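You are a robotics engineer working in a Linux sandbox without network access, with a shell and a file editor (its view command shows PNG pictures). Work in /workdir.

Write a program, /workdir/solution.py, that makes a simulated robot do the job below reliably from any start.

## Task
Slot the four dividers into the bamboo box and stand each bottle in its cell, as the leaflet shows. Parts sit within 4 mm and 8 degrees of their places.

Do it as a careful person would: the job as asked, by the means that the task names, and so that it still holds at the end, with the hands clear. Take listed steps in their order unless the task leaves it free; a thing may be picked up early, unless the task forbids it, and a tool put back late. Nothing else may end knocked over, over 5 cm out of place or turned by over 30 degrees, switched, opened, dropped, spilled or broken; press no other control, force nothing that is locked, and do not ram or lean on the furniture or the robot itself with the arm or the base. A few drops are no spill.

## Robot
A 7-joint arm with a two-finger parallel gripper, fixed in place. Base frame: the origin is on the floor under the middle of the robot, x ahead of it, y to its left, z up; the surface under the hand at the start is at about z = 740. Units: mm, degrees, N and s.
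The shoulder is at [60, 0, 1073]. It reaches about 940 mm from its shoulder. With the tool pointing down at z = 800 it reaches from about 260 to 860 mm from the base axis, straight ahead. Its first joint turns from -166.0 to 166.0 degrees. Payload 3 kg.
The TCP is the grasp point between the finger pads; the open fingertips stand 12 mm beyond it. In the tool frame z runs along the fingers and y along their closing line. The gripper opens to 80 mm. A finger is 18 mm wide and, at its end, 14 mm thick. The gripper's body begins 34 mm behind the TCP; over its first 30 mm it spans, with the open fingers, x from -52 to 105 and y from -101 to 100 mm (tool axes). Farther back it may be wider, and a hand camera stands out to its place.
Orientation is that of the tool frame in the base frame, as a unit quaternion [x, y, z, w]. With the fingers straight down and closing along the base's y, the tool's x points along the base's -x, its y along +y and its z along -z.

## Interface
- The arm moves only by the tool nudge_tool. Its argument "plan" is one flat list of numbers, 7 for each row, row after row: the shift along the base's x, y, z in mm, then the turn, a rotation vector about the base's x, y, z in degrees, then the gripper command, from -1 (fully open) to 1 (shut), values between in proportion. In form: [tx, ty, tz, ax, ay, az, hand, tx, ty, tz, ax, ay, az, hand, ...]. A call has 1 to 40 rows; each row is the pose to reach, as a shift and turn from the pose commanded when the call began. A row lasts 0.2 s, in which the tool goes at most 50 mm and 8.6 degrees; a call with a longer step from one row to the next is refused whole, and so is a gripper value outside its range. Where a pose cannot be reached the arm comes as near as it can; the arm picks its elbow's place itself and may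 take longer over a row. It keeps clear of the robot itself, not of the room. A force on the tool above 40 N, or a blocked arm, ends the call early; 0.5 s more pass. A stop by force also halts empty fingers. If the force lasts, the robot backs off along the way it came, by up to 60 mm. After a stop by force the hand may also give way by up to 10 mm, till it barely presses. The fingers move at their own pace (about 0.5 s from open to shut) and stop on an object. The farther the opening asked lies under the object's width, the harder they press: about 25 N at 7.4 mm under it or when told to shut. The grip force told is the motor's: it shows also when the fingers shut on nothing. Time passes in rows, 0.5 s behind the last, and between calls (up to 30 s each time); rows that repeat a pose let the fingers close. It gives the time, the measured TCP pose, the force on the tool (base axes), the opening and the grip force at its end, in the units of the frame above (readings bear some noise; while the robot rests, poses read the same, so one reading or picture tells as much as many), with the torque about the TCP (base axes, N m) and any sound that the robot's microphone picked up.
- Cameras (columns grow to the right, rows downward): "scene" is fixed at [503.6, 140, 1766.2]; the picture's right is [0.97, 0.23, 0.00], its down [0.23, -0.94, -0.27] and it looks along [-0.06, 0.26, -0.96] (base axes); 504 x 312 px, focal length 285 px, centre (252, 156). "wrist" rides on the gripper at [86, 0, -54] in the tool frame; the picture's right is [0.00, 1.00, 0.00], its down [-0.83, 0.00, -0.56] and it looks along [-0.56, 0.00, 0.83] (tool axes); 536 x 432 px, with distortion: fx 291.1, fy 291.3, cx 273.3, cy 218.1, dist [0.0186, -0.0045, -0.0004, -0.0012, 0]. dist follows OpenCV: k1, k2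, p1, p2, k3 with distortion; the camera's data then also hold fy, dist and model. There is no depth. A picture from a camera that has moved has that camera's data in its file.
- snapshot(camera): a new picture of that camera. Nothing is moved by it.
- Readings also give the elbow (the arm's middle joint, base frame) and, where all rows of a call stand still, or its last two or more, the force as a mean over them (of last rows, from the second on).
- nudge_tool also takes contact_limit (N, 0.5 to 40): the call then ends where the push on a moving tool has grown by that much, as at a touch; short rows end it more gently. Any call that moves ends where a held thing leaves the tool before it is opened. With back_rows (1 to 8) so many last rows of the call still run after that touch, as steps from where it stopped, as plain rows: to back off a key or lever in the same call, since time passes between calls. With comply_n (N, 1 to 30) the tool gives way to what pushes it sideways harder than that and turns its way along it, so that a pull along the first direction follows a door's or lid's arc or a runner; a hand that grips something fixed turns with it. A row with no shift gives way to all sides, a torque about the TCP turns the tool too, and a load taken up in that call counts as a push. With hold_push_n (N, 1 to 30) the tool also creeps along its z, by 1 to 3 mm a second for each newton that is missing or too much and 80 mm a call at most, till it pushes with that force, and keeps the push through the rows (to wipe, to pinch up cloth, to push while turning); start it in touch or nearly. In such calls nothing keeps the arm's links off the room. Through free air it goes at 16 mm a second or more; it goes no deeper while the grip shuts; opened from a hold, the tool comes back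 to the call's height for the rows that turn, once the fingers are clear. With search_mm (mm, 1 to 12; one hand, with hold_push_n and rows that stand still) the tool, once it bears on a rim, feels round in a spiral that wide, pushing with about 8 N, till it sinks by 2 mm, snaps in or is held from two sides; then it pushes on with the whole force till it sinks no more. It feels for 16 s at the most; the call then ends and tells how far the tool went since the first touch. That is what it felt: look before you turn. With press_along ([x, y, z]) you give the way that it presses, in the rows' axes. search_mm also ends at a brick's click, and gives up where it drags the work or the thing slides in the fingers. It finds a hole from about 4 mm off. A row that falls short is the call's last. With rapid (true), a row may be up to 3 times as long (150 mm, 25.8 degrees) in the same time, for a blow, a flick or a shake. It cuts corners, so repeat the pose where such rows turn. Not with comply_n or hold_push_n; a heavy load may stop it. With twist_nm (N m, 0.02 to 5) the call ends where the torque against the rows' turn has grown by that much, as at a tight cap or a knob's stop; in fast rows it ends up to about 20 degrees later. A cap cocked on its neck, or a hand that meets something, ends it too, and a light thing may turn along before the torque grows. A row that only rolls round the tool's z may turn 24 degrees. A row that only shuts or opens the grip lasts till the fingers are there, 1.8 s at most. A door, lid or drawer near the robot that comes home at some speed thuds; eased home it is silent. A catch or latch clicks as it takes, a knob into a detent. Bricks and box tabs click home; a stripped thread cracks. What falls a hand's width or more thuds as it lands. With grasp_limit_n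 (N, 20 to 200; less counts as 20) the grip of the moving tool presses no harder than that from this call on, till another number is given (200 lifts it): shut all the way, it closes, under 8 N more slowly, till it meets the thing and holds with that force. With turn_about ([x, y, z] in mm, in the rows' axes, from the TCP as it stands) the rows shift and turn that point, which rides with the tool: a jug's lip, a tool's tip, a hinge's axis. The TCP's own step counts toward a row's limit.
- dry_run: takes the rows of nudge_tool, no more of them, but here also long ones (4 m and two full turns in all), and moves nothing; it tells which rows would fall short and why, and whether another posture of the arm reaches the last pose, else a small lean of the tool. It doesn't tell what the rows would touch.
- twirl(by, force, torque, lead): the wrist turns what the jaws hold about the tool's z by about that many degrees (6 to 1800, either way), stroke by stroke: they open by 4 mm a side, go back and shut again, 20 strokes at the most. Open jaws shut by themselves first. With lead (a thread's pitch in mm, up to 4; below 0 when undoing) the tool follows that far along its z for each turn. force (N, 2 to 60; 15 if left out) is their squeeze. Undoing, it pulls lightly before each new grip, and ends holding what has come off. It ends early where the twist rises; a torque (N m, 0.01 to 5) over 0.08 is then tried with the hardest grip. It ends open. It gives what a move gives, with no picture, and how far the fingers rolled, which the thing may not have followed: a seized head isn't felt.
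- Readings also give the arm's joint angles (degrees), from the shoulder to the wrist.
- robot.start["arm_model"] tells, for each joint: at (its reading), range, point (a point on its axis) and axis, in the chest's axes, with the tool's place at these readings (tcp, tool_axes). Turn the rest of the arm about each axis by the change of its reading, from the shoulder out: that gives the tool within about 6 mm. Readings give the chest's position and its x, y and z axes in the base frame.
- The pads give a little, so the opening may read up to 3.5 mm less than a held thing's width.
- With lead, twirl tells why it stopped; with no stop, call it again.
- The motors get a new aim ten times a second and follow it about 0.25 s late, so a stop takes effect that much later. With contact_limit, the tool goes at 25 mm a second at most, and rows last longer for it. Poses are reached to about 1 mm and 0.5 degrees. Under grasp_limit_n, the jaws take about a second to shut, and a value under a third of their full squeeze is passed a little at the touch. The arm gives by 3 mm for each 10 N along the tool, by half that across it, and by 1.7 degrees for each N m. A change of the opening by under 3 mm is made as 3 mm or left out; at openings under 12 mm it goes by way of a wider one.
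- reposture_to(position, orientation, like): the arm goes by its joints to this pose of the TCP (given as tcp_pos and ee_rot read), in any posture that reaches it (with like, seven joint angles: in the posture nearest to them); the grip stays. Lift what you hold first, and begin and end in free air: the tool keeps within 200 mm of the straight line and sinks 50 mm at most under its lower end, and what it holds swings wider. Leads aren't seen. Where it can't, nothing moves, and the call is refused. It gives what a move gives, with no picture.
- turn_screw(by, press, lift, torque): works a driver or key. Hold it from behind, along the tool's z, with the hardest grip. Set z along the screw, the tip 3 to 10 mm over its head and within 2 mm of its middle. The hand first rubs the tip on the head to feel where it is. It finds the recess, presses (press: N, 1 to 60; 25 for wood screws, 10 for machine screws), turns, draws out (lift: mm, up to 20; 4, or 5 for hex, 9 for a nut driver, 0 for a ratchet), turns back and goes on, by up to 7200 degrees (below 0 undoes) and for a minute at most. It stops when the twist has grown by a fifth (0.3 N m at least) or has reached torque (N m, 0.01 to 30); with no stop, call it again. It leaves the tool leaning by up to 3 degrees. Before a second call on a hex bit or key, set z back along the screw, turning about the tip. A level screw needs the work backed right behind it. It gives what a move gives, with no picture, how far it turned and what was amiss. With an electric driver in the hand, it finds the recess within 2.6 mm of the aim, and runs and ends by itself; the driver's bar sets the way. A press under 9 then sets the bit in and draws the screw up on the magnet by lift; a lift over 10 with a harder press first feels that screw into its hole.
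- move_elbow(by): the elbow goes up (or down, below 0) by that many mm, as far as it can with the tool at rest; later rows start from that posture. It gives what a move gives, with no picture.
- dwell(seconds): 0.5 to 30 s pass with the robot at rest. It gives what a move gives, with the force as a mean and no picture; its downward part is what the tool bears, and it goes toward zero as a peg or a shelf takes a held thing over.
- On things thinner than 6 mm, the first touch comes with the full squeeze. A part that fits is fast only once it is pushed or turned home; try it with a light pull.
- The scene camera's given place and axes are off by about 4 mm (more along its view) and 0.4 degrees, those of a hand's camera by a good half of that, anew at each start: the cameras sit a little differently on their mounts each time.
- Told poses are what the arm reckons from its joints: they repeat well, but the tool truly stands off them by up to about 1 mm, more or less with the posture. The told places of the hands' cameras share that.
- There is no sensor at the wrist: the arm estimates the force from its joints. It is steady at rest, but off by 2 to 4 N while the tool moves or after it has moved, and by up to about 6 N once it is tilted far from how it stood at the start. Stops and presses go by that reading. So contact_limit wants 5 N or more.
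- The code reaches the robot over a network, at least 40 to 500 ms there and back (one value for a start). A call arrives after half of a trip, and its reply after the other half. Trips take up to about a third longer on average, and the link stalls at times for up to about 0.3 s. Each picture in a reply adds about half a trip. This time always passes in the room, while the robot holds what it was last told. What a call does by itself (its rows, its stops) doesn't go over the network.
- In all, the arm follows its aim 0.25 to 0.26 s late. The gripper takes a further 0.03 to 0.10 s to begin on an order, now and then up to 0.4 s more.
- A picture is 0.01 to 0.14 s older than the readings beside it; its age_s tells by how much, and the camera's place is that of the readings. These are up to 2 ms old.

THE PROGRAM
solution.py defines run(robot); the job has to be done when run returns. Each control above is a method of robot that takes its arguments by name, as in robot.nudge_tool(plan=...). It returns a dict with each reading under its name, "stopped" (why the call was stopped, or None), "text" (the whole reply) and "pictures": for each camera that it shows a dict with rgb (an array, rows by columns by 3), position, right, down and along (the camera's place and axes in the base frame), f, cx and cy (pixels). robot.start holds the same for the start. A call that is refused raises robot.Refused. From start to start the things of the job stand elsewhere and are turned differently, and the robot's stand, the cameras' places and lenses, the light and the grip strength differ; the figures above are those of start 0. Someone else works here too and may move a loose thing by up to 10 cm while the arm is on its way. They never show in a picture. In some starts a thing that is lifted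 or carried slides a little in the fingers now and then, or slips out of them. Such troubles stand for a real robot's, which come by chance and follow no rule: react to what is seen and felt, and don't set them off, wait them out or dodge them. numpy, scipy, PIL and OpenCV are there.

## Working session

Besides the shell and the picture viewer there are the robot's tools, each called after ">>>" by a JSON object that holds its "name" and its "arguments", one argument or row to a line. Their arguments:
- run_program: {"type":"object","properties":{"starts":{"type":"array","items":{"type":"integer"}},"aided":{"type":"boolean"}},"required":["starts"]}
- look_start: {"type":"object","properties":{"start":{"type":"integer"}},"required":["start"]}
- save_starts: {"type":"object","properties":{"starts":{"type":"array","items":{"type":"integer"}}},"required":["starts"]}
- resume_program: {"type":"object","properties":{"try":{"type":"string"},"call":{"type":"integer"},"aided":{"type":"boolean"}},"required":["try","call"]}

Start 0 reads:
time: 0.0
tcp_pos: [434.6, 343.7, 1065.6]
ee_rot: [0.0, 1.0, 0.0, -0.001]
force: [0.0, 0.0, 0.0]
ft_torque: [0.0, 0.0, 0.0]
width: 80.1
gripper_force: 0.1
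joint angles: [42.1, -6.2, 0.4, 126.7, 0.1, 59.6, 42.5]
elbow: [95.0, 31.8, 1396.1]
chest position: [-0.2, 0.0, 1072.9]
chest axes: [[1.0, 0.0, 0.0], [0.0, 1.0, 0.0], [0.0, 0.0, 1.0]]
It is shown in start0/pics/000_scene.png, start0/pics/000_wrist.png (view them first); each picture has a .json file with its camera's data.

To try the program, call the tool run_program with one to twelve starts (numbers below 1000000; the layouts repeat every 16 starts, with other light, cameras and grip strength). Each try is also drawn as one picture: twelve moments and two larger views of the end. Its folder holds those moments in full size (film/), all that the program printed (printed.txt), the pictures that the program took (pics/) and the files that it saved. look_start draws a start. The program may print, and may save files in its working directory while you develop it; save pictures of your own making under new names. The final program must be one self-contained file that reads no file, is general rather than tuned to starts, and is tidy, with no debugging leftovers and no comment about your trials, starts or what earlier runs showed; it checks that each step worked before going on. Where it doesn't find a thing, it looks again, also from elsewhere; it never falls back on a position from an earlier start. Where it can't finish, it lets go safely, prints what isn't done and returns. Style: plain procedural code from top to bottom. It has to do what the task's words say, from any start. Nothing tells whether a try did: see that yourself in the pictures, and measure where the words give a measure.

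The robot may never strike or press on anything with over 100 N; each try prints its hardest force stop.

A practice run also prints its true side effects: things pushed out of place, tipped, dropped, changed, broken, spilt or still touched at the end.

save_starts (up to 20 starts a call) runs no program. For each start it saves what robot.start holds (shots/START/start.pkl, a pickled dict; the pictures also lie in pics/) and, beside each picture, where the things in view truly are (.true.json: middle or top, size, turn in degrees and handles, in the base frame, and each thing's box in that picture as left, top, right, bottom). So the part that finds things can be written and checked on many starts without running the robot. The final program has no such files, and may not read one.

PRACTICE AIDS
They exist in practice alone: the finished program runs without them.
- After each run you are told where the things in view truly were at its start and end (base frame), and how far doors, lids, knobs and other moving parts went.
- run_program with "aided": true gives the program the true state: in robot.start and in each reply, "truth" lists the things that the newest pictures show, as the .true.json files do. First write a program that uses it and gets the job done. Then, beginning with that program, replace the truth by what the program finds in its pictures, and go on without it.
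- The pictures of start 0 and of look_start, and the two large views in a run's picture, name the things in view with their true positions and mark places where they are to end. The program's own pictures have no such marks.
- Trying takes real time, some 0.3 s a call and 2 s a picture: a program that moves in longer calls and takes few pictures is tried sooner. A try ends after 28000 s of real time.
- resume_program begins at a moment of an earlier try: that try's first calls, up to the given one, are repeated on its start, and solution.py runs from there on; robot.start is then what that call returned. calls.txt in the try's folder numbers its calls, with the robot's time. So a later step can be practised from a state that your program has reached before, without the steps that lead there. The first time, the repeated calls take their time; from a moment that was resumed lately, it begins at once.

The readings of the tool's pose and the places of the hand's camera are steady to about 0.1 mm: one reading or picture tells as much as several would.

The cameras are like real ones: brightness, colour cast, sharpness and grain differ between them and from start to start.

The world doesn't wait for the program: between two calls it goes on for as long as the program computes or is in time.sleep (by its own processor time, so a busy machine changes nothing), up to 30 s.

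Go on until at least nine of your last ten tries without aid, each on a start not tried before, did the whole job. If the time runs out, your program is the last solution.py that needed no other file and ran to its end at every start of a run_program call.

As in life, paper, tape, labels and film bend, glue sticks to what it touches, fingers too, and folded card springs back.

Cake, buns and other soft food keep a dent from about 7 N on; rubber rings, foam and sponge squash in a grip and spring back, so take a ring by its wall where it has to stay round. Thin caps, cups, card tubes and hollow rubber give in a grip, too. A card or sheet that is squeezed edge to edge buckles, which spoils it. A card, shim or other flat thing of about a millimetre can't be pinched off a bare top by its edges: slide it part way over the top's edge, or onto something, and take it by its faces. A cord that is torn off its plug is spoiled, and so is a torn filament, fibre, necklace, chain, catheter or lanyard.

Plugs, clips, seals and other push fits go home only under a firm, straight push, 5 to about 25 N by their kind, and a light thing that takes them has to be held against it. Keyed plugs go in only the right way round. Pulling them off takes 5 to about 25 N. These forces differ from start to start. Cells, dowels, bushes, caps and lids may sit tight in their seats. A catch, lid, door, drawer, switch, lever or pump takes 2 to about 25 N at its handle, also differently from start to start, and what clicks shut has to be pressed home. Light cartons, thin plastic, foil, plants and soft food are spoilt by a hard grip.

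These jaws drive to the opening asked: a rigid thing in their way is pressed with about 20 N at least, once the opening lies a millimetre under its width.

```bash
cd /workdir; ls -laR . | head -50; cat start0/pics/*.json; nproc; free -g; python3 -c "import cv2, scipy, numpy; print(cv2.__version__, scipy.__version__, numpy.__version__)"; python3 --version
```

```text
.:
total 16
drwxr-xr-x  4 agent agent 4096 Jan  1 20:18 .
drwxr-xr-x 22 root  root  4096 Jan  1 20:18 ..
drwxr-xr-x  2 agent agent 4096 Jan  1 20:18 pics
drwxr-xr-x  3 agent agent 4096 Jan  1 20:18 start0

./pics:
total 8
drwxr-xr-x 2 agent agent 4096 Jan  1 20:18 .
drwxr-xr-x 4 agent agent 4096 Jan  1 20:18 ..

./start0:
total 12
drwxr-xr-x 3 agent agent 4096 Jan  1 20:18 .
drwxr-xr-x 4 agent agent 4096 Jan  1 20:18 ..
drwxr-xr-x 2 agent agent 4096 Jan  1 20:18 pics

./start0/pics:
total 600
drwxr-xr-x 2 agent agent   4096 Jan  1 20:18 .
drwxr-xr-x 3 agent agent   4096 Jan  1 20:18 ..
-rw-r--r-- 1 agent agent    193 Jan  1  1970 000_scene.json
-rw-r--r-- 1 agent agent 257651 Jan  1  1970 000_scene.png
-rw-r--r-- 1 agent agent    275 Jan  1  1970 000_wrist.json
-rw-r--r-- 1 agent agent 335940 Jan  1  1970 000_wrist.png
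{"position": [503.6, 140.0, 1766.2], "right": [0.9723, 0.2338, 0.0], "down": [0.225, -0.9356, -0.272], "along": [-0.0636, 0.2645, -0.9623], "f": 285.1, "cx": 252.0, "cy": 156.0, "age_s": 0.098}{"position": [350.0, 342.2, 1119.7], "right": [0.0011, 1.0, -0.0013], "down": [0.8272, -0.0001, 0.5619], "along": [0.5619, -0.0017, -0.8272], "f": 291.1, "cx": 273.3, "cy": 218.1, "fy": 291.3, "dist": [0.0186, -0.0045, -0.0004, -0.0012, 0], "model": "radial", "age_s": 0.111}2
               total        used        free      shared  buff/cache   available
Mem:               3           0           3           0           0           3
Swap:              0           0           0
4.12.0 1.16.1 2.3.5
Python 3.13.15
```

View /workdir/start0/pics/000_scene.png

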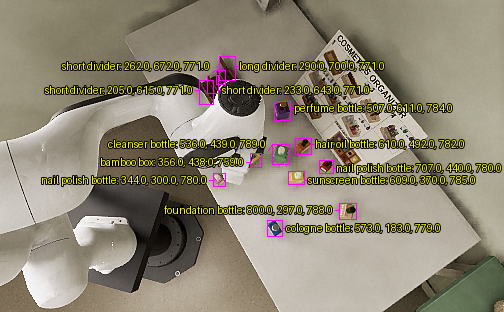

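View /workdir/start0/pics/000_wrist.png

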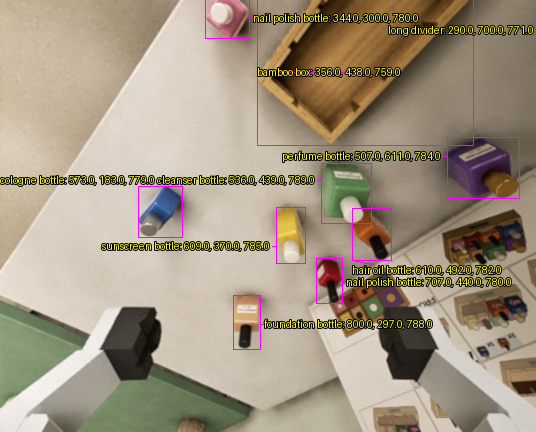

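>>> {"name": "save_starts", "arguments": {
  "starts": [0,1,2,3,4,5,6,7,8,9,10,11,12,13,14,15]
}}

```text
shots/0: start.pkl, pics/000_scene.true.json, pics/000_wrist.true.json
shots/1: start.pkl, pics/000_scene.true.json, pics/000_wrist.true.json
shots/2: start.pkl, pics/000_scene.true.json, pics/000_wrist.true.json
shots/3: start.pkl, pics/000_scene.true.json, pics/000_wrist.true.json
shots/4: start.pkl, pics/000_scene.true.json, pics/000_wrist.true.json
shots/5: start.pkl, pics/000_scene.true.json, pics/000_wrist.true.json
shots/6: start.pkl, pics/000_scene.true.json, pics/000_wrist.true.json
shots/7: start.pkl, pics/000_scene.true.json, pics/000_wrist.true.json
shots/8: start.pkl, pics/000_scene.true.json, pics/000_wrist.true.json
shots/9: start.pkl, pics/000_scene.true.json, pics/000_wrist.true.json
shots/10: start.pkl, pics/000_scene.true.json, pics/000_wrist.true.json
shots/11: start.pkl, pics/000_scene.true.json, pics/000_wrist.true.json
shots/12: start.pkl, pics/000_scene.true.json, pics/000_wrist.true.json
shots/13: start.pkl, pics/000_scene.true.json, pics/000_wrist.true.json
shots/14: start.pkl, pics/000_scene.true.json, pics/000_wrist.true.json
shots/15: start.pkl, pics/000_scene.true.json, pics/000_wrist.true.json
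```

>>> {"name": "look_start", "arguments": {
  "start": 1
}}

```text
time: 0.0
tcp_pos: [154.7, 367.7, 1010.3]
ee_rot: [0.0, 1.0, 0.002, 0.0]
force: [0.0, 0.0, 0.0]
ft_torque: [0.0, 0.0, 0.0]
width: 80.0
gripper_force: 0.1
joint angles: [75.7, -25.2, -0.2, 154.1, 0.0, 50.9, 75.6]
elbow: [45.8, -58.1, 1394.1]
chest position: [0.0, 0.1, 1073.0]
chest axes: [[1.0, 0.0, 0.0], [0.0, 1.0, 0.0], [0.0, 0.0, 1.0]]
pictures: runs/002_start1/pics/000_scene.png, runs/002_start1/pics/000_wrist.png
```

```bash
cd /workdir; ls -R shots/0 runs; cat shots/0/pics/000_scene.true.json; echo; cat shots/0/pics/000_wrist.true.json; python3 -c "
import pickle
d=pickle.load(open('shots/0/start.pkl','rb'))
for k,v in d.items():
    if k=='pictures':
        for c,p in v.items(): print(c,{a:(b if a!='rgb' else b.shape) for a,b in p.items()})
    else: print(k,v)
"
```

```text
runs:
002_start1

runs/002_start1:
pics

runs/002_start1/pics:
000_scene.json
000_scene.png
000_wrist.json
000_wrist.png

shots/0:
pics
start.pkl

shots/0/pics:
000_scene.json
000_scene.png
000_scene.true.json
000_wrist.json
000_wrist.png
000_wrist.true.json
{"time_s": 0.0, "things": [{"name": "bamboo box", "centre": [356.0, 438.0, 759.0], "size": [211.0, 113.0, 38.0], "yaw": -39.0, "tilt": 0, "foot_top_z": [740.0, 778.0], "box": [250, 153, 261, 167]}, {"name": "long divider", "centre": [290.0, 700.0, 771.0], "size": [198.0, 5.0, 46.0], "yaw": -45.0, "tilt": 0, "foot_top_z": [748.0, 794.0], "box": [219, 56, 235, 80]}, {"name": "short divider", "centre": [262.0, 672.0, 771.0], "size": [100.0, 5.0, 46.0], "yaw": -45.0, "tilt": 0, "foot_top_z": [748.0, 794.0], "box": [216, 70, 225, 84]}, {"name": "short divider", "centre": [233.0, 643.0, 771.0], "size": [100.0, 5.0, 46.0], "yaw": -45.0, "tilt": 0, "foot_top_z": [748.0, 794.0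], "box": [207, 75, 218, 93]}, {"name": "short divider", "centre": [205.0, 615.0, 771.0], "size": [100.0, 5.0, 46.0], "yaw": -45.0, "tilt": 0, "foot_top_z": [748.0, 794.0], "box": [199, 80, 213, 104]}, {"name": "perfume bottle", "centre": [507.0, 611.0, 784.0], "size": [47.0, 47.0, 88.0], "yaw": -62.0, "tilt": 0, "foot_top_z": [740.0, 828.0], "box": [274, 101, 290, 120]}, {"name": "cleanser bottle", "centre": [536.0, 439.0, 789.0], "size": [47.0, 47.0, 98.0], "yaw": 85.0, "tilt": 0, "foot_top_z": [740.0, 838.0], "box": [272, 144, 289, 164]}, {"name": "foundation bottle", "centre": [800.0, 297.0, 788.0], "size": [47.0, 31.0, 96.0], "yaw": 88.0, "tilt": 0, "foot_top_z": [740.0, 836.0], "box": [339, 203, 356, 219]}, {"name": "sunscreen bottle", "centre": [609.0, 370.0, 785.0], "size": [47.0, 31.0, 90.0], "yaw": 18.0, "tilt": 0, "foot_top_z": [740.0, 830.0], "box": [288, 171, 304, 184]}, {"name": "cologne bottle", "centre": [573.0, 183.0, 779.0], "size": [47.0, 31.0, 78.0], "yaw": -44.0, "tilt": 0, "foot_top_z": [740.0, 818.0], "box": [267, 220, 282, 236]}, {"name": "hair oil bottle", "centre": [610.0, 492.0, 782.0], "size": [47.0, 31.0, 84.0], "yaw": 50.0, "tilt": 0, "foot_top_z": [740.0, 824.0], "box": [295, 138, 311, 154]}, {"name": "nail polish bottle", "centre": [707.0, 440.0, 780.0], "size": [31.0, 31.0, 80.0], "yaw": 155.0, "tilt": 0, "foot_top_z": [740.0, 820.0], "box": [319, 160, 333, 173]}, {"name": "nail polish bottle", "centre": [344.0, 300.0, 780.0], "size": [31.0, 31.0, 80.0], "yaw": -128.0, "tilt": 0, "foot_top_z": [740.0, 820.0], "box": [213, 173, 225, 186]}]}
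{"time_s": 0.0, "things": [{"name": "bamboo box", "centre": [356.0, 438.0, 759.0], "size": [211.0, 113.0, 38.0], "yaw": -39.0, "tilt": 0, "foot_top_z": [740.0, 778.0], "box": [257, -5, 473, 145]}, {"name": "long divider", "centre": [290.0, 700.0, 771.0], "size": [198.0, 5.0, 46.0], "yaw": -45.0, "tilt": 0, "foot_top_z": [748.0, 794.0], "box": [541, 24, 548, 34]}, {"name": "short divider", "centre": [262.0, 672.0, 771.0], "size": [100.0, 5.0, 46.0], "yaw": -45.0, "tilt": 0, "foot_top_z": [748.0, 794.0]}, {"name": "short divider", "centre": [233.0, 643.0, 771.0], "size": [100.0, 5.0, 46.0], "yaw": -45.0, "tilt": 0, "foot_top_z": [748.0, 794.0]}, {"name": "short divider", "centre": [205.0, 615.0, 771.0], "size": [100.0, 5.0, 46.0], "yaw": -45.0, "tilt": 0, "foot_top_z": [748.0, 794.0]}, {"name": "perfume bottle", "centre": [507.0, 611.0, 784.0], "size": [47.0, 47.0, 88.0], "yaw": -62.0, "tilt": 0, "foot_top_z": [740.0, 828.0], "box": [447, 137, 519, 198]}, {"name": "cleanser bottle", "centre": [536.0, 439.0, 789.0], "size": [47.0, 47.0, 98.0], "yaw": 85.0, "tilt": 0, "foot_top_z": [740.0, 838.0], "box": [321, 163, 371, 223]}, {"name": "foundation bottle", "centre": [800.0, 297.0, 788.0], "size": [47.0, 31.0, 96.0], "yaw": 88.0, "tilt": 0, "foot_top_z": [740.0, 836.0], "box": [233, 295, 260, 349]}, {"name": "sunscreen bottle", "centre": [609.0, 370.0, 785.0], "size": [47.0, 31.0, 90.0], "yaw": 18.0, "tilt": 0, "foot_top_z": [740.0, 830.0], "box": [276, 207, 305, 263]}, {"name": "cologne bottle", "centre": [573.0, 183.0, 779.0], "size": [47.0, 31.0, 78.0], "yaw": -44.0, "tilt": 0, "foot_top_z": [740.0, 818.0], "box": [138, 186, 182, 237]}, {"name": "hair oil bottle", "centre": [610.0, 492.0, 782.0], "size": [47.0, 31.0, 84.0], "yaw": 50.0, "tilt": 0, "foot_top_z": [740.0, 824.0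], "box": [352, 208, 391, 260]}, {"name": "nail polish bottle", "centre": [707.0, 440.0, 780.0], "size": [31.0, 31.0, 80.0], "yaw": 155.0, "tilt": 0, "foot_top_z": [740.0, 820.0], "box": [316, 258, 342, 303]}, {"name": "nail polish bottle", "centre": [344.0, 300.0, 780.0], "size": [31.0, 31.0, 80.0], "yaw": -128.0, "tilt": 0, "foot_top_z": [740.0, 820.0], "box": [205, -4, 249, 38]}]}stopped None
text time: 0.0
tcp_pos: [434.6, 343.7, 1065.6]
ee_rot: [0.0, 1.0, 0.0, -0.001]
force: [0.0, 0.0, 0.0]
ft_torque: [0.0, 0.0, 0.0]
width: 80.1
gripper_force: 0.1
joint angles: [42.1, -6.2, 0.4, 126.7, 0.1, 59.6, 42.5]
elbow: [95.0, 31.8, 1396.1]
chest position: [-0.2, 0.0, 1072.9]
chest axes: [[1.0, 0.0, 0.0], [0.0, 1.0, 0.0], [0.0, 0.0, 1.0]]
time 0.0
tcp_pos [434.6, 343.7, 1065.6]
ee_rot [0.0, 1.0, 0.0, -0.001]
force [0.0, 0.0, 0.0]
ft_torque [0.0, 0.0, 0.0]
width 80.1
gripper_force 0.1
joint angles [42.1, -6.2, 0.4, 126.7, 0.1, 59.6, 42.5]
elbow [95.0, 31.8, 1396.1]
chest position [-0.2, 0.0, 1072.9]
chest axes [[1.0, 0.0, 0.0], [0.0, 1.0, 0.0], [0.0, 0.0, 1.0]]
scene {'position': array([ 503.6,  140. , 1766.2]), 'right': array([0.9723, 0.2338, 0.    ]), 'down': array([ 0.225 , -0.9356, -0.272 ]), 'along': array([-0.0636,  0.2645, -0.9623]), 'f': 285.1, 'cx': 252.0, 'cy': 156.0, 'age_s': 0.098, 'rgb': (312, 504, 3)}
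wrist {'position': array([ 350. ,  342.2, 1119.7]), 'right': array([ 0.0011,  1.    , -0.0013]), 'down': array([ 8.272e-01, -1.000e-04,  5.619e-01]), 'along': array([ 0.5619, -0.0017, -0.8272]), 'f': 291.1, 'cx': 273.3, 'cy': 218.1, 'fy': 291.3, 'dist': array([ 0.0186, -0.0045, -0.0004, -0.0012,  0.    ]), 'model': 'radial', 'age_s': 0.111, 'rgb': (432, 536, 3)}
arm_model {'at': [42.14, -6.23, 0.38, 126.67, 0.08, 59.62, 42.5], 'range': [[-164.0, 164.0], [-99.0, 99.0], [-164.0, 164.0], [6.0, 174.0], [-164.0, 164.0], [-33.0, 179.0], [-209.0, 119.0]], 'point': [[60.0, 0.0, 0.0], [60.0, 0.0, 0.0], [34.6, -23.0, 314.1], [95.0, 32.4, 323.1], [369.9, 284.3, 199.7], [369.9, 284.3, 199.7], [434.7, 343.7, 92.6]], 'axis': [[0.0, 0.0, 1.0], [-0.671, 0.7415, 0.0], [-0.0805, -0.0728, 0.9941], [-0.6759, 0.737, -0.0007], [0.6357, 0.5824, -0.5067], [-0.6754, 0.7375, 0.0004], [-0.0011, -0.0004, -1.0]], 'slides': [False, False, False, False, False, False, False], 'tcp': [434.5, 343.7, -7.4], 'tool_axes': [[-1.0, 0.0004, 0.0011], [0.0004, 1.0, -0.0004], [-0.0011, -0.0004, -1.0]]}
```

View /workdir/runs/002_start1/pics/000_scene.png

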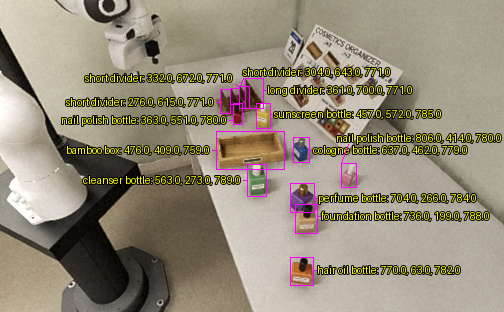

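View /workdir/runs/002_start1/pics/000_wrist.png

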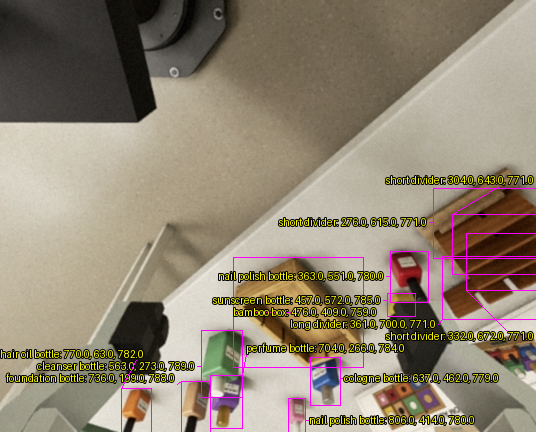

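```bash
cd /workdir; mkdir -p dev; cat > dev/mont.py <<'E'
import pickle, json, numpy as np, cv2
S=[];W=[]
for s in range(16):
    d=pickle.load(open(f'shots/{s}/start.pkl','rb'))
    sc=d['pictures']['scene']; w=d['pictures']['wrist']
    print(s,d['tcp_pos'],d['chest position'],d['arm_model']['point'][0],'scene',sc['position'],sc['along'],sc['f'],sc['rgb'].shape, w['f'],w['rgb'].shape,w['dist'])
    t=json.load(open(f'shots/{s}/pics/000_scene.true.json'))['things']
    for x in t: print('    ',x['name'],x['centre'],x['size'],x['yaw'],x['foot_top_z'])
    a=sc['rgb'].copy(); cv2.putText(a,str(s),(5,25),0,1,(255,0,0),2); S.append(a)
    a=w['rgb'].copy(); cv2.putText(a,str(s),(5,25),0,1,(255,0,0),2); W.append(a)
for n,L in (('S',S),('W',W)):
    m=np.vstack([np.hstack(L[i*4:i*4+4]) for i in range(4)])
    cv2.imwrite(f'dev/m{n}.png',m[:,:,::-1])
E
python3 dev/mont.py
```

```text
0 [434.6, 343.7, 1065.6] [-0.2, 0.0, 1072.9] [60.0, 0.0, 0.0] scene [ 503.6  140.  1766.2] [-0.0636  0.2645 -0.9623] 285.1 (312, 504, 3) 291.1 (432, 536, 3) [ 0.0186 -0.0045 -0.0004 -0.0012  0.    ]
     bamboo box [356.0, 438.0, 759.0] [211.0, 113.0, 38.0] -39.0 [740.0, 778.0]
     long divider [290.0, 700.0, 771.0] [198.0, 5.0, 46.0] -45.0 [748.0, 794.0]
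     short divider [262.0, 672.0, 771.0] [100.0, 5.0, 46.0] -45.0 [748.0, 794.0]
     short divider [233.0, 643.0, 771.0] [100.0, 5.0, 46.0] -45.0 [748.0, 794.0]
     short divider [205.0, 615.0, 771.0] [100.0, 5.0, 46.0] -45.0 [748.0, 794.0]
     perfume bottle [507.0, 611.0, 784.0] [47.0, 47.0, 88.0] -62.0 [740.0, 828.0]
     cleanser bottle [536.0, 439.0, 789.0] [47.0, 47.0, 98.0] 85.0 [740.0, 838.0]
     foundation bottle [800.0, 297.0, 788.0] [47.0, 31.0, 96.0] 88.0 [740.0, 836.0]
     sunscreen bottle [609.0, 370.0, 785.0] [47.0, 31.0, 90.0] 18.0 [740.0, 830.0]
     cologne bottle [573.0, 183.0, 779.0] [47.0, 31.0, 78.0] -44.0 [740.0, 818.0]
     hair oil bottle [610.0, 492.0, 782.0] [47.0, 31.0, 84.0] 50.0 [740.0, 824.0]
     nail polish bottle [707.0, 440.0, 780.0] [31.0, 31.0, 80.0] 155.0 [740.0, 820.0]
     nail polish bottle [344.0, 300.0, 780.0] [31.0, 31.0, 80.0] -128.0 [740.0, 820.0]
1 [154.7, 367.7, 1010.3] [0.0, 0.1, 1073.0] [60.0, 0.0, 0.0] scene [ 806.2 -303.  1468.6] [-0.304   0.6674 -0.6798] 316.7 (312, 504, 3) 291.1 (432, 536, 3) [ 0.0186 -0.0045 -0.0004 -0.0012  0.    ]
     bamboo box [476.0, 409.0, 759.0] [211.0, 113.0, 38.0] 35.0 [740.0, 778.0]
     long divider [361.0, 700.0, 771.0] [198.0, 5.0, 46.0] -45.0 [748.0, 794.0]
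     short divider [332.0, 672.0, 771.0] [100.0, 5.0, 46.0] -45.0 [748.0, 794.0]
     short divider [304.0, 643.0, 771.0] [100.0, 5.0, 46.0] -45.0 [748.0, 794.0]
     short divider [276.0, 615.0, 771.0] [100.0, 5.0, 46.0] -45.0 [748.0, 794.0]
     perfume bottle [704.0, 266.0, 784.0] [47.0, 47.0, 88.0] -114.0 [740.0, 828.0]
     cleanser bottle [563.0, 273.0, 789.0] [47.0, 47.0, 98.0] 34.0 [740.0, 838.0]
     foundation bottle [736.0, 199.0, 788.0] [47.0, 31.0, 96.0] 27.0 [740.0, 836.0]
     sunscreen bottle [457.0, 572.0, 785.0] [47.0, 31.0, 90.0] -1.0 [740.0, 830.0]
     cologne bottle [637.0, 462.0, 779.0] [47.0, 31.0, 78.0] 141.0 [740.0, 818.0]
     hair oil bottle [770.0, 63.0, 782.0] [47.0, 31.0, 84.0] 16.0 [740.0, 824.0]
     nail polish bottle [363.0, 551.0, 780.0] [31.0, 31.0, 80.0] -80.0 [740.0, 820.0]
     nail polish bottle [806.0, 414.0, 780.0] [31.0, 31.0, 80.0] -110.0 [740.0, 820.0]
2 [501.6, -13.9, 1065.8] [0.1, 0.0, 1072.9] [60.0, 0.0, 0.0] scene [ 452.4  113.2 1802. ] [-0.0248  0.3003 -0.9535] 361.8 (312, 504, 3) 291.1 (432, 536, 3) [ 0.0186 -0.0045 -0.0004 -0.0012  0.    ]
     bamboo box [408.0, 557.0, 759.0] [211.0, 113.0, 38.0] 131.0 [740.0, 778.0]
     long divider [219.0, 700.0, 771.0] [198.0, 5.0, 46.0] -45.0 [748.0, 794.0]
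     short divider [191.0, 672.0, 771.0] [100.0, 5.0, 46.0] -45.0 [748.0, 794.0]
     short divider [163.0, 643.0, 771.0] [100.0, 5.0, 46.0] -45.0 [748.0, 794.0]
     short divider [134.0, 615.0, 771.0] [100.0, 5.0, 46.0] -45.0 [748.0, 794.0]
     perfume bottle [390.0, 408.0, 784.0] [47.0, 47.0, 88.0] -18.0 [740.0, 828.0]
     cleanser bottle [777.0, 368.0, 789.0] [47.0, 47.0, 98.0] -27.0 [740.0, 838.0]
     foundation bottle [564.0, 127.0, 788.0] [47.0, 31.0, 96.0] -136.0 [740.0, 836.0]
     sunscreen bottle [424.0, 328.0, 785.0] [47.0, 31.0, 90.0] 98.0 [740.0, 830.0]
     cologne bottle [482.0, 279.0, 779.0] [47.0, 31.0, 78.0] -76.0 [740.0, 818.0]
     hair oil bottle [654.0, 384.0, 782.0] [47.0, 31.0, 84.0] -87.0 [740.0, 824.0]
     nail polish bottle [324.0, 316.0, 780.0] [31.0, 31.0, 80.0] -24.0 [740.0, 820.0]
     nail polish bottle [458.0, 169.0, 780.0] [31.0, 31.0, 80.0] 159.0 [740.0, 820.0]
3 [475.2, 200.7, 1035.3] [-0.0, -0.1, 1072.9] [60.0, 0.0, 0.0] scene [  84.5  399.6 1830.3] [ 0.2027  0.0739 -0.9764] 372.3 (312, 504, 3) 291.1 (432, 536, 3) [ 0.0186 -0.0045 -0.0004 -0.0012  0.    ]
     bamboo box [299.0, 470.0, 759.0] [211.0, 113.0, 38.0] 108.0 [740.0, 778.0]
     long divider [184.0, 735.0, 771.0] [198.0, 5.0, 46.0] -45.0 [748.0, 794.0]
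     short divider [156.0, 707.0, 771.0] [100.0, 5.0, 46.0] -45.0 [748.0, 794.0]
     short divider [127.0, 679.0, 771.0] [100.0, 5.0, 46.0] -45.0 [748.0, 794.0]
     short divider [99.0, 651.0, 771.0] [100.0, 5.0, 46.0] -45.0 [748.0, 794.0]
     perfume bottle [601.0, 445.0, 784.0] [47.0, 47.0, 88.0] -146.0 [740.0, 828.0]
     cleanser bottle [486.0, 154.0, 789.0] [47.0, 47.0, 98.0] -134.0 [740.0, 838.0]
     foundation bottle [676.0, 376.0, 788.0] [47.0, 31.0, 96.0] 155.0 [740.0, 836.0]
     sunscreen bottle [398.0, 309.0, 785.0] [47.0, 31.0, 90.0] 45.0 [740.0, 830.0]
     cologne bottle [604.0, 283.0, 779.0] [47.0, 31.0, 78.0] -125.0 [740.0, 818.0]
     hair oil bottle [465.0, 244.0, 782.0] [47.0, 31.0, 84.0] -19.0 [740.0, 824.0]
     nail polish bottle [505.0, 510.0, 780.0] [31.0, 31.0, 80.0] 8.0 [740.0, 820.0]
     nail polish bottle [332.0, 254.0, 780.0] [31.0, 31.0, 80.0] -137.0 [740.0, 820.0]
4 [176.9, 377.8, 1064.5] [-0.1, -0.1, 1073.1] [60.0, 0.0, 0.0] scene [ 150.2  430.  1798.8] [ 0.2064 -0.0257 -0.9781] 321.4 (312, 504, 3) 291.1 (432, 536, 3) [ 0.0186 -0.0045 -0.0004 -0.0012  0.    ]
     bamboo box [411.0, 551.0, 759.0] [211.0, 113.0, 38.0] -82.0 [740.0, 778.0]
     long divider [255.0, 735.0, 771.0] [198.0, 5.0, 46.0] -45.0 [748.0, 794.0]
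     short divider [226.0, 707.0, 771.0] [100.0, 5.0, 46.0] -45.0 [748.0, 794.0]
     short divider [198.0, 679.0, 771.0] [100.0, 5.0, 46.0] -45.0 [748.0, 794.0]
     short divider [170.0, 651.0, 771.0] [100.0, 5.0, 46.0] -45.0 [748.0, 794.0]
     perfume bottle [593.0, 388.0, 784.0] [47.0, 47.0, 88.0] 84.0 [740.0, 828.0]
     cleanser bottle [503.0, 265.0, 789.0] [47.0, 47.0, 98.0] -101.0 [740.0, 838.0]
     foundation bottle [779.0, 446.0, 788.0] [47.0, 31.0, 96.0] 140.0 [740.0, 836.0]
     sunscreen bottle [361.0, 296.0, 785.0] [47.0, 31.0, 90.0] 82.0 [740.0, 830.0]
     cologne bottle [591.0, 481.0, 779.0] [47.0, 31.0, 78.0] 138.0 [740.0, 818.0]
     hair oil bottle [703.0, 297.0, 782.0] [47.0, 31.0, 84.0] 125.0 [740.0, 824.0]
     nail polish bottle [659.0, 447.0, 780.0] [31.0, 31.0, 80.0] -2.0 [740.0, 820.0]
     nail polish bottle [619.0, 90.0, 780.0] [31.0, 31.0, 80.0] 103.0 [740.0, 820.0]
5 [413.4, 165.9, 1086.1] [0.1, -0.1, 1072.9] [60.0, 0.0, 0.0] scene [ -40.3  298.1 2095.3] [ 0.3071  0.1289 -0.9429] 428.6 (312, 504, 3) 291.1 (432, 536, 3) [ 0.0186 -0.0045 -0.0004 -0.0012  0.    ]
     bamboo box [442.0, 483.0, 759.0] [211.0, 113.0, 38.0] -119.0 [740.0, 778.0]
     long divider [255.0, 735.0, 771.0] [198.0, 5.0, 46.0] -45.0 [748.0, 794.0]
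     short divider [226.0, 707.0, 771.0] [100.0, 5.0, 46.0] -45.0 [748.0, 794.0]
     short divider [198.0, 679.0, 771.0] [100.0, 5.0, 46.0] -45.0 [748.0, 794.0]
     short divider [170.0, 651.0, 771.0] [100.0, 5.0, 46.0] -45.0 [748.0, 794.0]
     perfume bottle [720.0, 381.0, 784.0] [47.0, 47.0, 88.0] 174.0 [740.0, 828.0]
     cleanser bottle [515.0, 296.0, 789.0] [47.0, 47.0, 98.0] -107.0 [740.0, 838.0]
     foundation bottle [662.0, 511.0, 788.0] [47.0, 31.0, 96.0] 87.0 [740.0, 836.0]
     sunscreen bottle [282.0, 384.0, 785.0] [47.0, 31.0, 90.0] 124.0 [740.0, 830.0]
     cologne bottle [625.0, 266.0, 779.0] [47.0, 31.0, 78.0] 18.0 [740.0, 818.0]
     hair oil bottle [774.0, 239.0, 782.0] [47.0, 31.0, 84.0] -140.0 [740.0, 824.0]
     nail polish bottle [654.0, 331.0, 780.0] [31.0, 31.0, 80.0] 131.0 [740.0, 820.0]
     nail polish bottle [656.0, 191.0, 780.0] [31.0, 31.0, 80.0] -121.0 [740.0, 820.0]
6 [406.3, 335.9, 1034.9] [0.1, 0.2, 1073.0] [60.0, 0.0, 0.0] scene [ 284.8   45.1 1801.7] [ 0.1516  0.3404 -0.928 ] 426.6 (312, 504, 3) 291.1 (432, 536, 3) [ 0.0186 -0.0045 -0.0004 -0.0012  0.    ]
     bamboo box [435.0, 541.0, 759.0] [211.0, 113.0, 38.0] 65.0 [740.0, 778.0]
     long divider [290.0, 700.0, 771.0] [198.0, 5.0, 46.0] -45.0 [748.0, 794.0]
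     short divider [261.0, 672.0, 771.0] [100.0, 5.0, 46.0] -45.0 [748.0, 794.0]
     short divider [233.0, 644.0, 771.0] [100.0, 5.0, 46.0] -45.0 [748.0, 794.0]
     short divider [205.0, 615.0, 771.0] [100.0, 5.0, 46.0] -45.0 [748.0, 794.0]
     perfume bottle [620.0, 326.0, 784.0] [47.0, 47.0, 88.0] -148.0 [740.0, 828.0]
     cleanser bottle [408.0, 330.0, 789.0] [47.0, 47.0, 98.0] -85.0 [740.0, 838.0]
     foundation bottle [536.0, 270.0, 788.0] [47.0, 31.0, 96.0] 130.0 [740.0, 836.0]
     sunscreen bottle [768.0, 318.0, 785.0] [47.0, 31.0, 90.0] 154.0 [740.0, 830.0]
     cologne bottle [600.0, 247.0, 779.0] [47.0, 31.0, 78.0] -148.0 [740.0, 818.0]
     hair oil bottle [779.0, 110.0, 782.0] [47.0, 31.0, 84.0] 130.0 [740.0, 824.0]
     nail polish bottle [292.0, 426.0, 780.0] [31.0, 31.0, 80.0] -175.0 [740.0, 820.0]
     nail polish bottle [546.0, 427.0, 780.0] [31.0, 31.0, 80.0] 93.0 [740.0, 820.0]
7 [388.6, 223.3, 1063.2] [-0.2, 0.1, 1073.0] [60.0, 0.0, 0.0] scene [  12.4  436.1 1757.5] [ 0.2918  0.0869 -0.9525] 330.4 (312, 504, 3) 291.1 (432, 536, 3) [ 0.0186 -0.0045 -0.0004 -0.0012  0.    ]
     bamboo box [272.0, 547.0, 759.0] [211.0, 113.0, 38.0] -67.0 [740.0, 778.0]
     long divider [184.0, 806.0, 771.0] [198.0, 5.0, 46.0] -45.0 [748.0, 794.0]
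     short divider [155.0, 778.0, 771.0] [100.0, 5.0, 46.0] -45.0 [748.0, 794.0]
     short divider [127.0, 750.0, 771.0] [100.0, 5.0, 46.0] -45.0 [748.0, 794.0]
     short divider [99.0, 721.0, 771.0] [100.0, 5.0, 46.0] -45.0 [748.0, 794.0]
     perfume bottle [743.0, 523.0, 784.0] [47.0, 47.0, 88.0] -161.0 [740.0, 828.0]
     cleanser bottle [542.0, 497.0, 789.0] [47.0, 47.0, 98.0] 34.0 [740.0, 838.0]
     foundation bottle [629.0, 407.0, 788.0] [47.0, 31.0, 96.0] 79.0 [740.0, 836.0]
     sunscreen bottle [394.0, 287.0, 785.0] [47.0, 31.0, 90.0] -47.0 [740.0, 830.0]
     cologne bottle [491.0, 329.0, 779.0] [47.0, 31.0, 78.0] 16.0 [740.0, 818.0]
     hair oil bottle [396.0, 401.0, 782.0] [47.0, 31.0, 84.0] -53.0 [740.0, 824.0]
     nail polish bottle [438.0, 576.0, 780.0] [31.0, 31.0, 80.0] -78.0 [740.0, 820.0]
     nail polish bottle [493.0, 420.0, 780.0] [31.0, 31.0, 80.0] 45.0 [740.0, 820.0]
8 [133.6, 478.4, 989.3] [-0.0, -0.1, 1073.0] [60.0, 0.0, 0.0] scene [ 285.    91.3 1806.4] [ 0.1518  0.2445 -0.9577] 329.9 (312, 504, 3) 291.1 (432, 536, 3) [ 0.0186 -0.0045 -0.0004 -0.0012  0.    ]
     bamboo box [389.0, 333.0, 759.0] [211.0, 113.0, 38.0] -172.0 [740.0, 778.0]
     long divider [254.0, 665.0, 771.0] [198.0, 5.0, 46.0] -45.0 [748.0, 794.0]
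     short divider [226.0, 636.0, 771.0] [100.0, 5.0, 46.0] -45.0 [748.0, 794.0]
     short divider [198.0, 608.0, 771.0] [100.0, 5.0, 46.0] -45.0 [748.0, 794.0]
     short divider [170.0, 580.0, 771.0] [100.0, 5.0, 46.0] -45.0 [748.0, 794.0]
     perfume bottle [481.0, 488.0, 784.0] [47.0, 47.0, 88.0] 35.0 [740.0, 828.0]
     cleanser bottle [631.0, 81.0, 789.0] [47.0, 47.0, 98.0] 70.0 [740.0, 838.0]
     foundation bottle [532.0, 227.0, 788.0] [47.0, 31.0, 96.0] 175.0 [740.0, 836.0]
     sunscreen bottle [377.0, 553.0, 785.0] [47.0, 31.0, 90.0] -30.0 [740.0, 830.0]
     cologne bottle [738.0, 290.0, 779.0] [47.0, 31.0, 78.0] 48.0 [740.0, 818.0]
     hair oil bottle [454.0, 146.0, 782.0] [47.0, 31.0, 84.0] 115.0 [740.0, 824.0]
     nail polish bottle [722.0, 50.0, 780.0] [31.0, 31.0, 80.0] -84.0 [740.0, 820.0]
     nail polish bottle [575.0, 145.0, 780.0] [31.0, 31.0, 80.0] -78.0 [740.0, 820.0]
9 [501.1, -76.4, 1069.5] [0.0, 0.0, 1073.2] [60.0, 0.0, 0.0] scene [ 510.1  210.2 1844.3] [-0.0333  0.1692 -0.985 ] 289.7 (312, 504, 3) 291.1 (432, 536, 3) [ 0.0186 -0.0045 -0.0004 -0.0012  0.    ]
     bamboo box [510.0, 561.0, 759.0] [211.0, 113.0, 38.0] 49.0 [740.0, 778.0]
     long divider [396.0, 735.0, 771.0] [198.0, 5.0, 46.0] -45.0 [748.0, 794.0]
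     short divider [368.0, 707.0, 771.0] [100.0, 5.0, 46.0] -45.0 [748.0, 794.0]
     short divider [339.0, 679.0, 771.0] [100.0, 5.0, 46.0] -45.0 [748.0, 794.0]
     short divider [311.0, 651.0, 771.0] [100.0, 5.0, 46.0] -45.0 [748.0, 794.0]
     perfume bottle [792.0, 284.0, 784.0] [47.0, 47.0, 88.0] -57.0 [740.0, 828.0]
     cleanser bottle [738.0, 222.0, 789.0] [47.0, 47.0, 98.0] 80.0 [740.0, 838.0]
     foundation bottle [629.0, 195.0, 788.0] [47.0, 31.0, 96.0] -145.0 [740.0, 836.0]
     sunscreen bottle [518.0, 304.0, 785.0] [47.0, 31.0, 90.0] -107.0 [740.0, 830.0]
     cologne bottle [713.0, 338.0, 779.0] [47.0, 31.0, 78.0] 168.0 [740.0, 818.0]
     hair oil bottle [624.0, 366.0, 782.0] [47.0, 31.0, 84.0] -34.0 [740.0, 824.0]
     nail polish bottle [653.0, 466.0, 780.0] [31.0, 31.0, 80.0] -141.0 [740.0, 820.0]
     nail polish bottle [814.0, 118.0, 780.0] [31.0, 31.0, 80.0] 124.0 [740.0, 820.0]
10 [414.5, 94.4, 1039.4] [-0.2, 0.1, 1073.0] [60.0, 0.0, 0.0] scene [ 190.8  322.6 1855.7] [ 0.1942  0.1196 -0.9737] 397.2 (312, 504, 3) 291.1 (432, 536, 3) [ 0.0186 -0.0045 -0.0004 -0.0012  0.    ]
     bamboo box [286.0, 556.0, 759.0] [211.0, 113.0, 38.0] 121.0 [740.0, 778.0]
     long divider [219.0, 771.0, 771.0] [198.0, 5.0, 46.0] -45.0 [748.0, 794.0]
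     short divider [191.0, 742.0, 771.0] [100.0, 5.0, 46.0] -45.0 [748.0, 794.0]
     short divider [163.0, 714.0, 771.0] [100.0, 5.0, 46.0] -45.0 [748.0, 794.0]
     short divider [134.0, 686.0, 771.0] [100.0, 5.0, 46.0] -45.0 [748.0, 794.0]
     perfume bottle [764.0, 498.0, 784.0] [47.0, 47.0, 88.0] 33.0 [740.0, 828.0]
     cleanser bottle [463.0, 401.0, 789.0] [47.0, 47.0, 98.0] 19.0 [740.0, 838.0]
     foundation bottle [523.0, 245.0, 788.0] [47.0, 31.0, 96.0] 136.0 [740.0, 836.0]
     sunscreen bottle [355.0, 657.0, 785.0] [47.0, 31.0, 90.0] 141.0 [740.0, 830.0]
     cologne bottle [576.0, 144.0, 779.0] [47.0, 31.0, 78.0] 3.0 [740.0, 818.0]
     hair oil bottle [654.0, 359.0, 782.0] [47.0, 31.0, 84.0] -61.0 [740.0, 824.0]
     nail polish bottle [477.0, 593.0, 780.0] [31.0, 31.0, 80.0] 101.0 [740.0, 820.0]
     nail polish bottle [629.0, 226.0, 780.0] [31.0, 31.0, 80.0] 45.0 [740.0, 820.0]
11 [410.7, 257.7, 1053.9] [-0.2, -0.0, 1073.2] [60.0, 0.0, 0.0] scene [-345.3  882.  1665. ] [ 0.6346 -0.4639 -0.6181] 428.6 (312, 504, 3) 291.1 (432, 536, 3) [ 0.0186 -0.0045 -0.0004 -0.0012  0.    ]
     bamboo box [561.0, 358.0, 759.0] [211.0, 113.0, 38.0] 96.0 [740.0, 778.0]
     long divider [550.0, 590.0, 771.0] [198.0, 5.0, 46.0] -90.0 [748.0, 794.0]
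     short divider [510.0, 590.0, 771.0] [100.0, 5.0, 46.0] -90.0 [748.0, 794.0]
     short divider [470.0, 590.0, 771.0] [100.0, 5.0, 46.0] -90.0 [748.0, 794.0]
     short divider [430.0, 590.0, 771.0] [100.0, 5.0, 46.0] -90.0 [748.0, 794.0]
     perfume bottle [351.0, 163.0, 784.0] [47.0, 47.0, 88.0] 179.0 [740.0, 828.0]
     cleanser bottle [652.0, -160.0, 789.0] [47.0, 47.0, 98.0] -86.0 [740.0, 838.0]
     foundation bottle [491.0, -100.0, 788.0] [47.0, 31.0, 96.0] -108.0 [740.0, 836.0]
     sunscreen bottle [483.0, 122.0, 785.0] [47.0, 31.0, 90.0] -143.0 [740.0, 830.0]
     cologne bottle [574.0, 177.0, 779.0] [47.0, 31.0, 78.0] -155.0 [740.0, 818.0]
     hair oil bottle [390.0, 33.0, 782.0] [47.0, 31.0, 84.0] 25.0 [740.0, 824.0]
     nail polish bottle [349.0, -46.0, 780.0] [31.0, 31.0, 80.0] 104.0 [740.0, 820.0]
     nail polish bottle [404.0, 346.0, 780.0] [31.0, 31.0, 80.0] 29.0 [740.0, 820.0]
     leaflet [798.0, 246.0, 873.0] [420.0, 193.0, 265.0] -80.0 [740.0, 1005.0]
12 [431.7, 332.7, 992.5] [0.0, 0.2, 1073.0] [60.0, 0.0, 0.0] scene [-345.2  535.8 1401.7] [ 0.7844 -0.1402 -0.6042] 428.6 (312, 504, 3) 291.1 (432, 536, 3) [ 0.0186 -0.0045 -0.0004 -0.0012  0.    ]
     bamboo box [418.0, 485.0, 759.0] [211.0, 113.0, 38.0] -15.0 [740.0, 778.0]
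     long divider [255.0, 665.0, 771.0] [198.0, 5.0, 46.0] -45.0 [748.0, 794.0]
     short divider [226.0, 636.0, 771.0] [100.0, 5.0, 46.0] -45.0 [748.0, 794.0]
     short divider [198.0, 608.0, 771.0] [100.0, 5.0, 46.0] -45.0 [748.0, 794.0]
     short divider [170.0, 580.0, 771.0] [100.0, 5.0, 46.0] -45.0 [748.0, 794.0]
     perfume bottle [746.0, 139.0, 784.0] [47.0, 47.0, 88.0] 109.0 [740.0, 828.0]
     cleanser bottle [476.0, 275.0, 789.0] [47.0, 47.0, 98.0] 153.0 [740.0, 838.0]
     foundation bottle [582.0, 385.0, 788.0] [47.0, 31.0, 96.0] 178.0 [740.0, 836.0]
     sunscreen bottle [243.0, 377.0, 785.0] [47.0, 31.0, 90.0] 18.0 [740.0, 830.0]
     cologne bottle [537.0, 303.0, 779.0] [47.0, 31.0, 78.0] 130.0 [740.0, 818.0]
     hair oil bottle [597.0, 112.0, 782.0] [47.0, 31.0, 84.0] 125.0 [740.0, 824.0]
     nail polish bottle [365.0, 271.0, 780.0] [31.0, 31.0, 80.0] 128.0 [740.0, 820.0]
     nail polish bottle [462.0, 134.0, 780.0] [31.0, 31.0, 80.0] -147.0 [740.0, 820.0]
     leaflet [623.0, 647.0, 873.0] [420.0, 193.0, 265.0] -50.0 [740.0, 1005.0]
13 [380.1, 410.7, 1040.7] [-0.0, -0.1, 1073.1] [60.0, 0.0, 0.0] scene [-143.2  635.2 1758. ] [ 0.356  -0.0918 -0.93  ] 260.5 (312, 504, 3) 291.1 (432, 536, 3) [ 0.0186 -0.0045 -0.0004 -0.0012  0.    ]
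     bamboo box [56.0, 531.0, 759.0] [211.0, 113.0, 38.0] -60.0 [740.0, 778.0]
     long divider [42.0, 806.0, 771.0] [198.0, 5.0, 46.0] -45.0 [748.0, 794.0]
     short divider [14.0, 778.0, 771.0] [100.0, 5.0, 46.0] -45.0 [748.0, 794.0]
     short divider [-14.0, 750.0, 771.0] [100.0, 5.0, 46.0] -45.0 [748.0, 794.0]
     short divider [-42.0, 721.0, 771.0] [100.0, 5.0, 46.0] -45.0 [748.0, 794.0]
     perfume bottle [149.0, 627.0, 784.0] [47.0, 47.0, 88.0] 63.0 [740.0, 828.0]
     cleanser bottle [592.0, 463.0, 789.0] [47.0, 47.0, 98.0] -104.0 [740.0, 838.0]
     foundation bottle [231.0, 589.0, 788.0] [47.0, 31.0, 96.0] -136.0 [740.0, 836.0]
     sunscreen bottle [397.0, 218.0, 785.0] [47.0, 31.0, 90.0] -10.0 [740.0, 830.0]
     cologne bottle [367.0, 449.0, 779.0] [47.0, 31.0, 78.0] -130.0 [740.0, 818.0]
     hair oil bottle [483.0, 349.0, 782.0] [47.0, 31.0, 84.0] -108.0 [740.0, 824.0]
     nail polish bottle [310.0, 483.0, 780.0] [31.0, 31.0, 80.0] 21.0 [740.0, 820.0]
     nail polish bottle [359.0, 364.0, 780.0] [31.0, 31.0, 80.0] 163.0 [740.0, 820.0]
     leaflet [435.0, 805.0, 873.0] [420.0, 193.0, 265.0] -52.0 [740.0, 1005.0]
14 [149.4, 437.4, 1031.0] [0.2, 0.1, 1073.1] [60.0, 0.0, 0.0] scene [ 432.   186.1 1797.2] [ 0.0368  0.2609 -0.9646] 337.1 (312, 504, 3) 291.1 (432, 536, 3) [ 0.0186 -0.0045 -0.0004 -0.0012  0.    ]
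     bamboo box [399.0, 582.0, 759.0] [211.0, 113.0, 38.0] 145.0 [740.0, 778.0]
     long divider [254.0, 806.0, 771.0] [198.0, 5.0, 46.0] -45.0 [748.0, 794.0]
     short divider [226.0, 778.0, 771.0] [100.0, 5.0, 46.0] -45.0 [748.0, 794.0]
     short divider [198.0, 750.0, 771.0] [100.0, 5.0, 46.0] -45.0 [748.0, 794.0]
     short divider [170.0, 721.0, 771.0] [100.0, 5.0, 46.0] -45.0 [748.0, 794.0]
     perfume bottle [466.0, 349.0, 784.0] [47.0, 47.0, 88.0] -83.0 [740.0, 828.0]
     cleanser bottle [554.0, 633.0, 789.0] [47.0, 47.0, 98.0] -121.0 [740.0, 838.0]
     foundation bottle [640.0, 522.0, 788.0] [47.0, 31.0, 96.0] 89.0 [740.0, 836.0]
     sunscreen bottle [297.0, 520.0, 785.0] [47.0, 31.0, 90.0] -148.0 [740.0, 830.0]
     cologne bottle [550.0, 302.0, 779.0] [47.0, 31.0, 78.0] -57.0 [740.0, 818.0]
     hair oil bottle [803.0, 329.0, 782.0] [47.0, 31.0, 84.0] 97.0 [740.0, 824.0]
     nail polish bottle [363.0, 441.0, 780.0] [31.0, 31.0, 80.0] -88.0 [740.0, 820.0]
     nail polish bottle [654.0, 356.0, 780.0] [31.0, 31.0, 80.0] -180.0 [740.0, 820.0]
15 [298.3, 413.6, 1003.9] [0.1, -0.0, 1073.1] [60.0, 0.0, 0.0] scene [ -33.4  177.  2065. ] [ 0.3296  0.2284 -0.9161] 428.6 (312, 504, 3) 291.1 (432, 536, 3) [ 0.0186 -0.0045 -0.0004 -0.0012  0.    ]
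     bamboo box [460.0, 463.0, 759.0] [211.0, 113.0, 38.0] 61.0 [740.0, 778.0]
     long divider [255.0, 735.0, 771.0] [198.0, 5.0, 46.0] -45.0 [748.0, 794.0]
     short divider [226.0, 707.0, 771.0] [100.0, 5.0, 46.0] -45.0 [748.0, 794.0]
     short divider [198.0, 679.0, 771.0] [100.0, 5.0, 46.0] -45.0 [748.0, 794.0]
     short divider [170.0, 651.0, 771.0] [100.0, 5.0, 46.0] -45.0 [748.0, 794.0]
     perfume bottle [407.0, 260.0, 784.0] [47.0, 47.0, 88.0] 116.0 [740.0, 828.0]
     cleanser bottle [525.0, 269.0, 789.0] [47.0, 47.0, 98.0] 166.0 [740.0, 838.0]
     foundation bottle [797.0, 392.0, 788.0] [47.0, 31.0, 96.0] 42.0 [740.0, 836.0]
     sunscreen bottle [357.0, 593.0, 785.0] [47.0, 31.0, 90.0] 98.0 [740.0, 830.0]
     cologne bottle [560.0, 380.0, 779.0] [47.0, 31.0, 78.0] -79.0 [740.0, 818.0]
     hair oil bottle [639.0, 348.0, 782.0] [47.0, 31.0, 84.0] -42.0 [740.0, 824.0]
     nail polish bottle [748.0, 256.0, 780.0] [31.0, 31.0, 80.0] -40.0 [740.0, 820.0]
     nail polish bottle [240.0, 554.0, 780.0] [31.0, 31.0, 80.0] 139.0 [740.0, 820.0]
     leaflet [624.0, 678.0, 873.0] [420.0, 193.0, 265.0] -41.0 [740.0, 1005.0]
```

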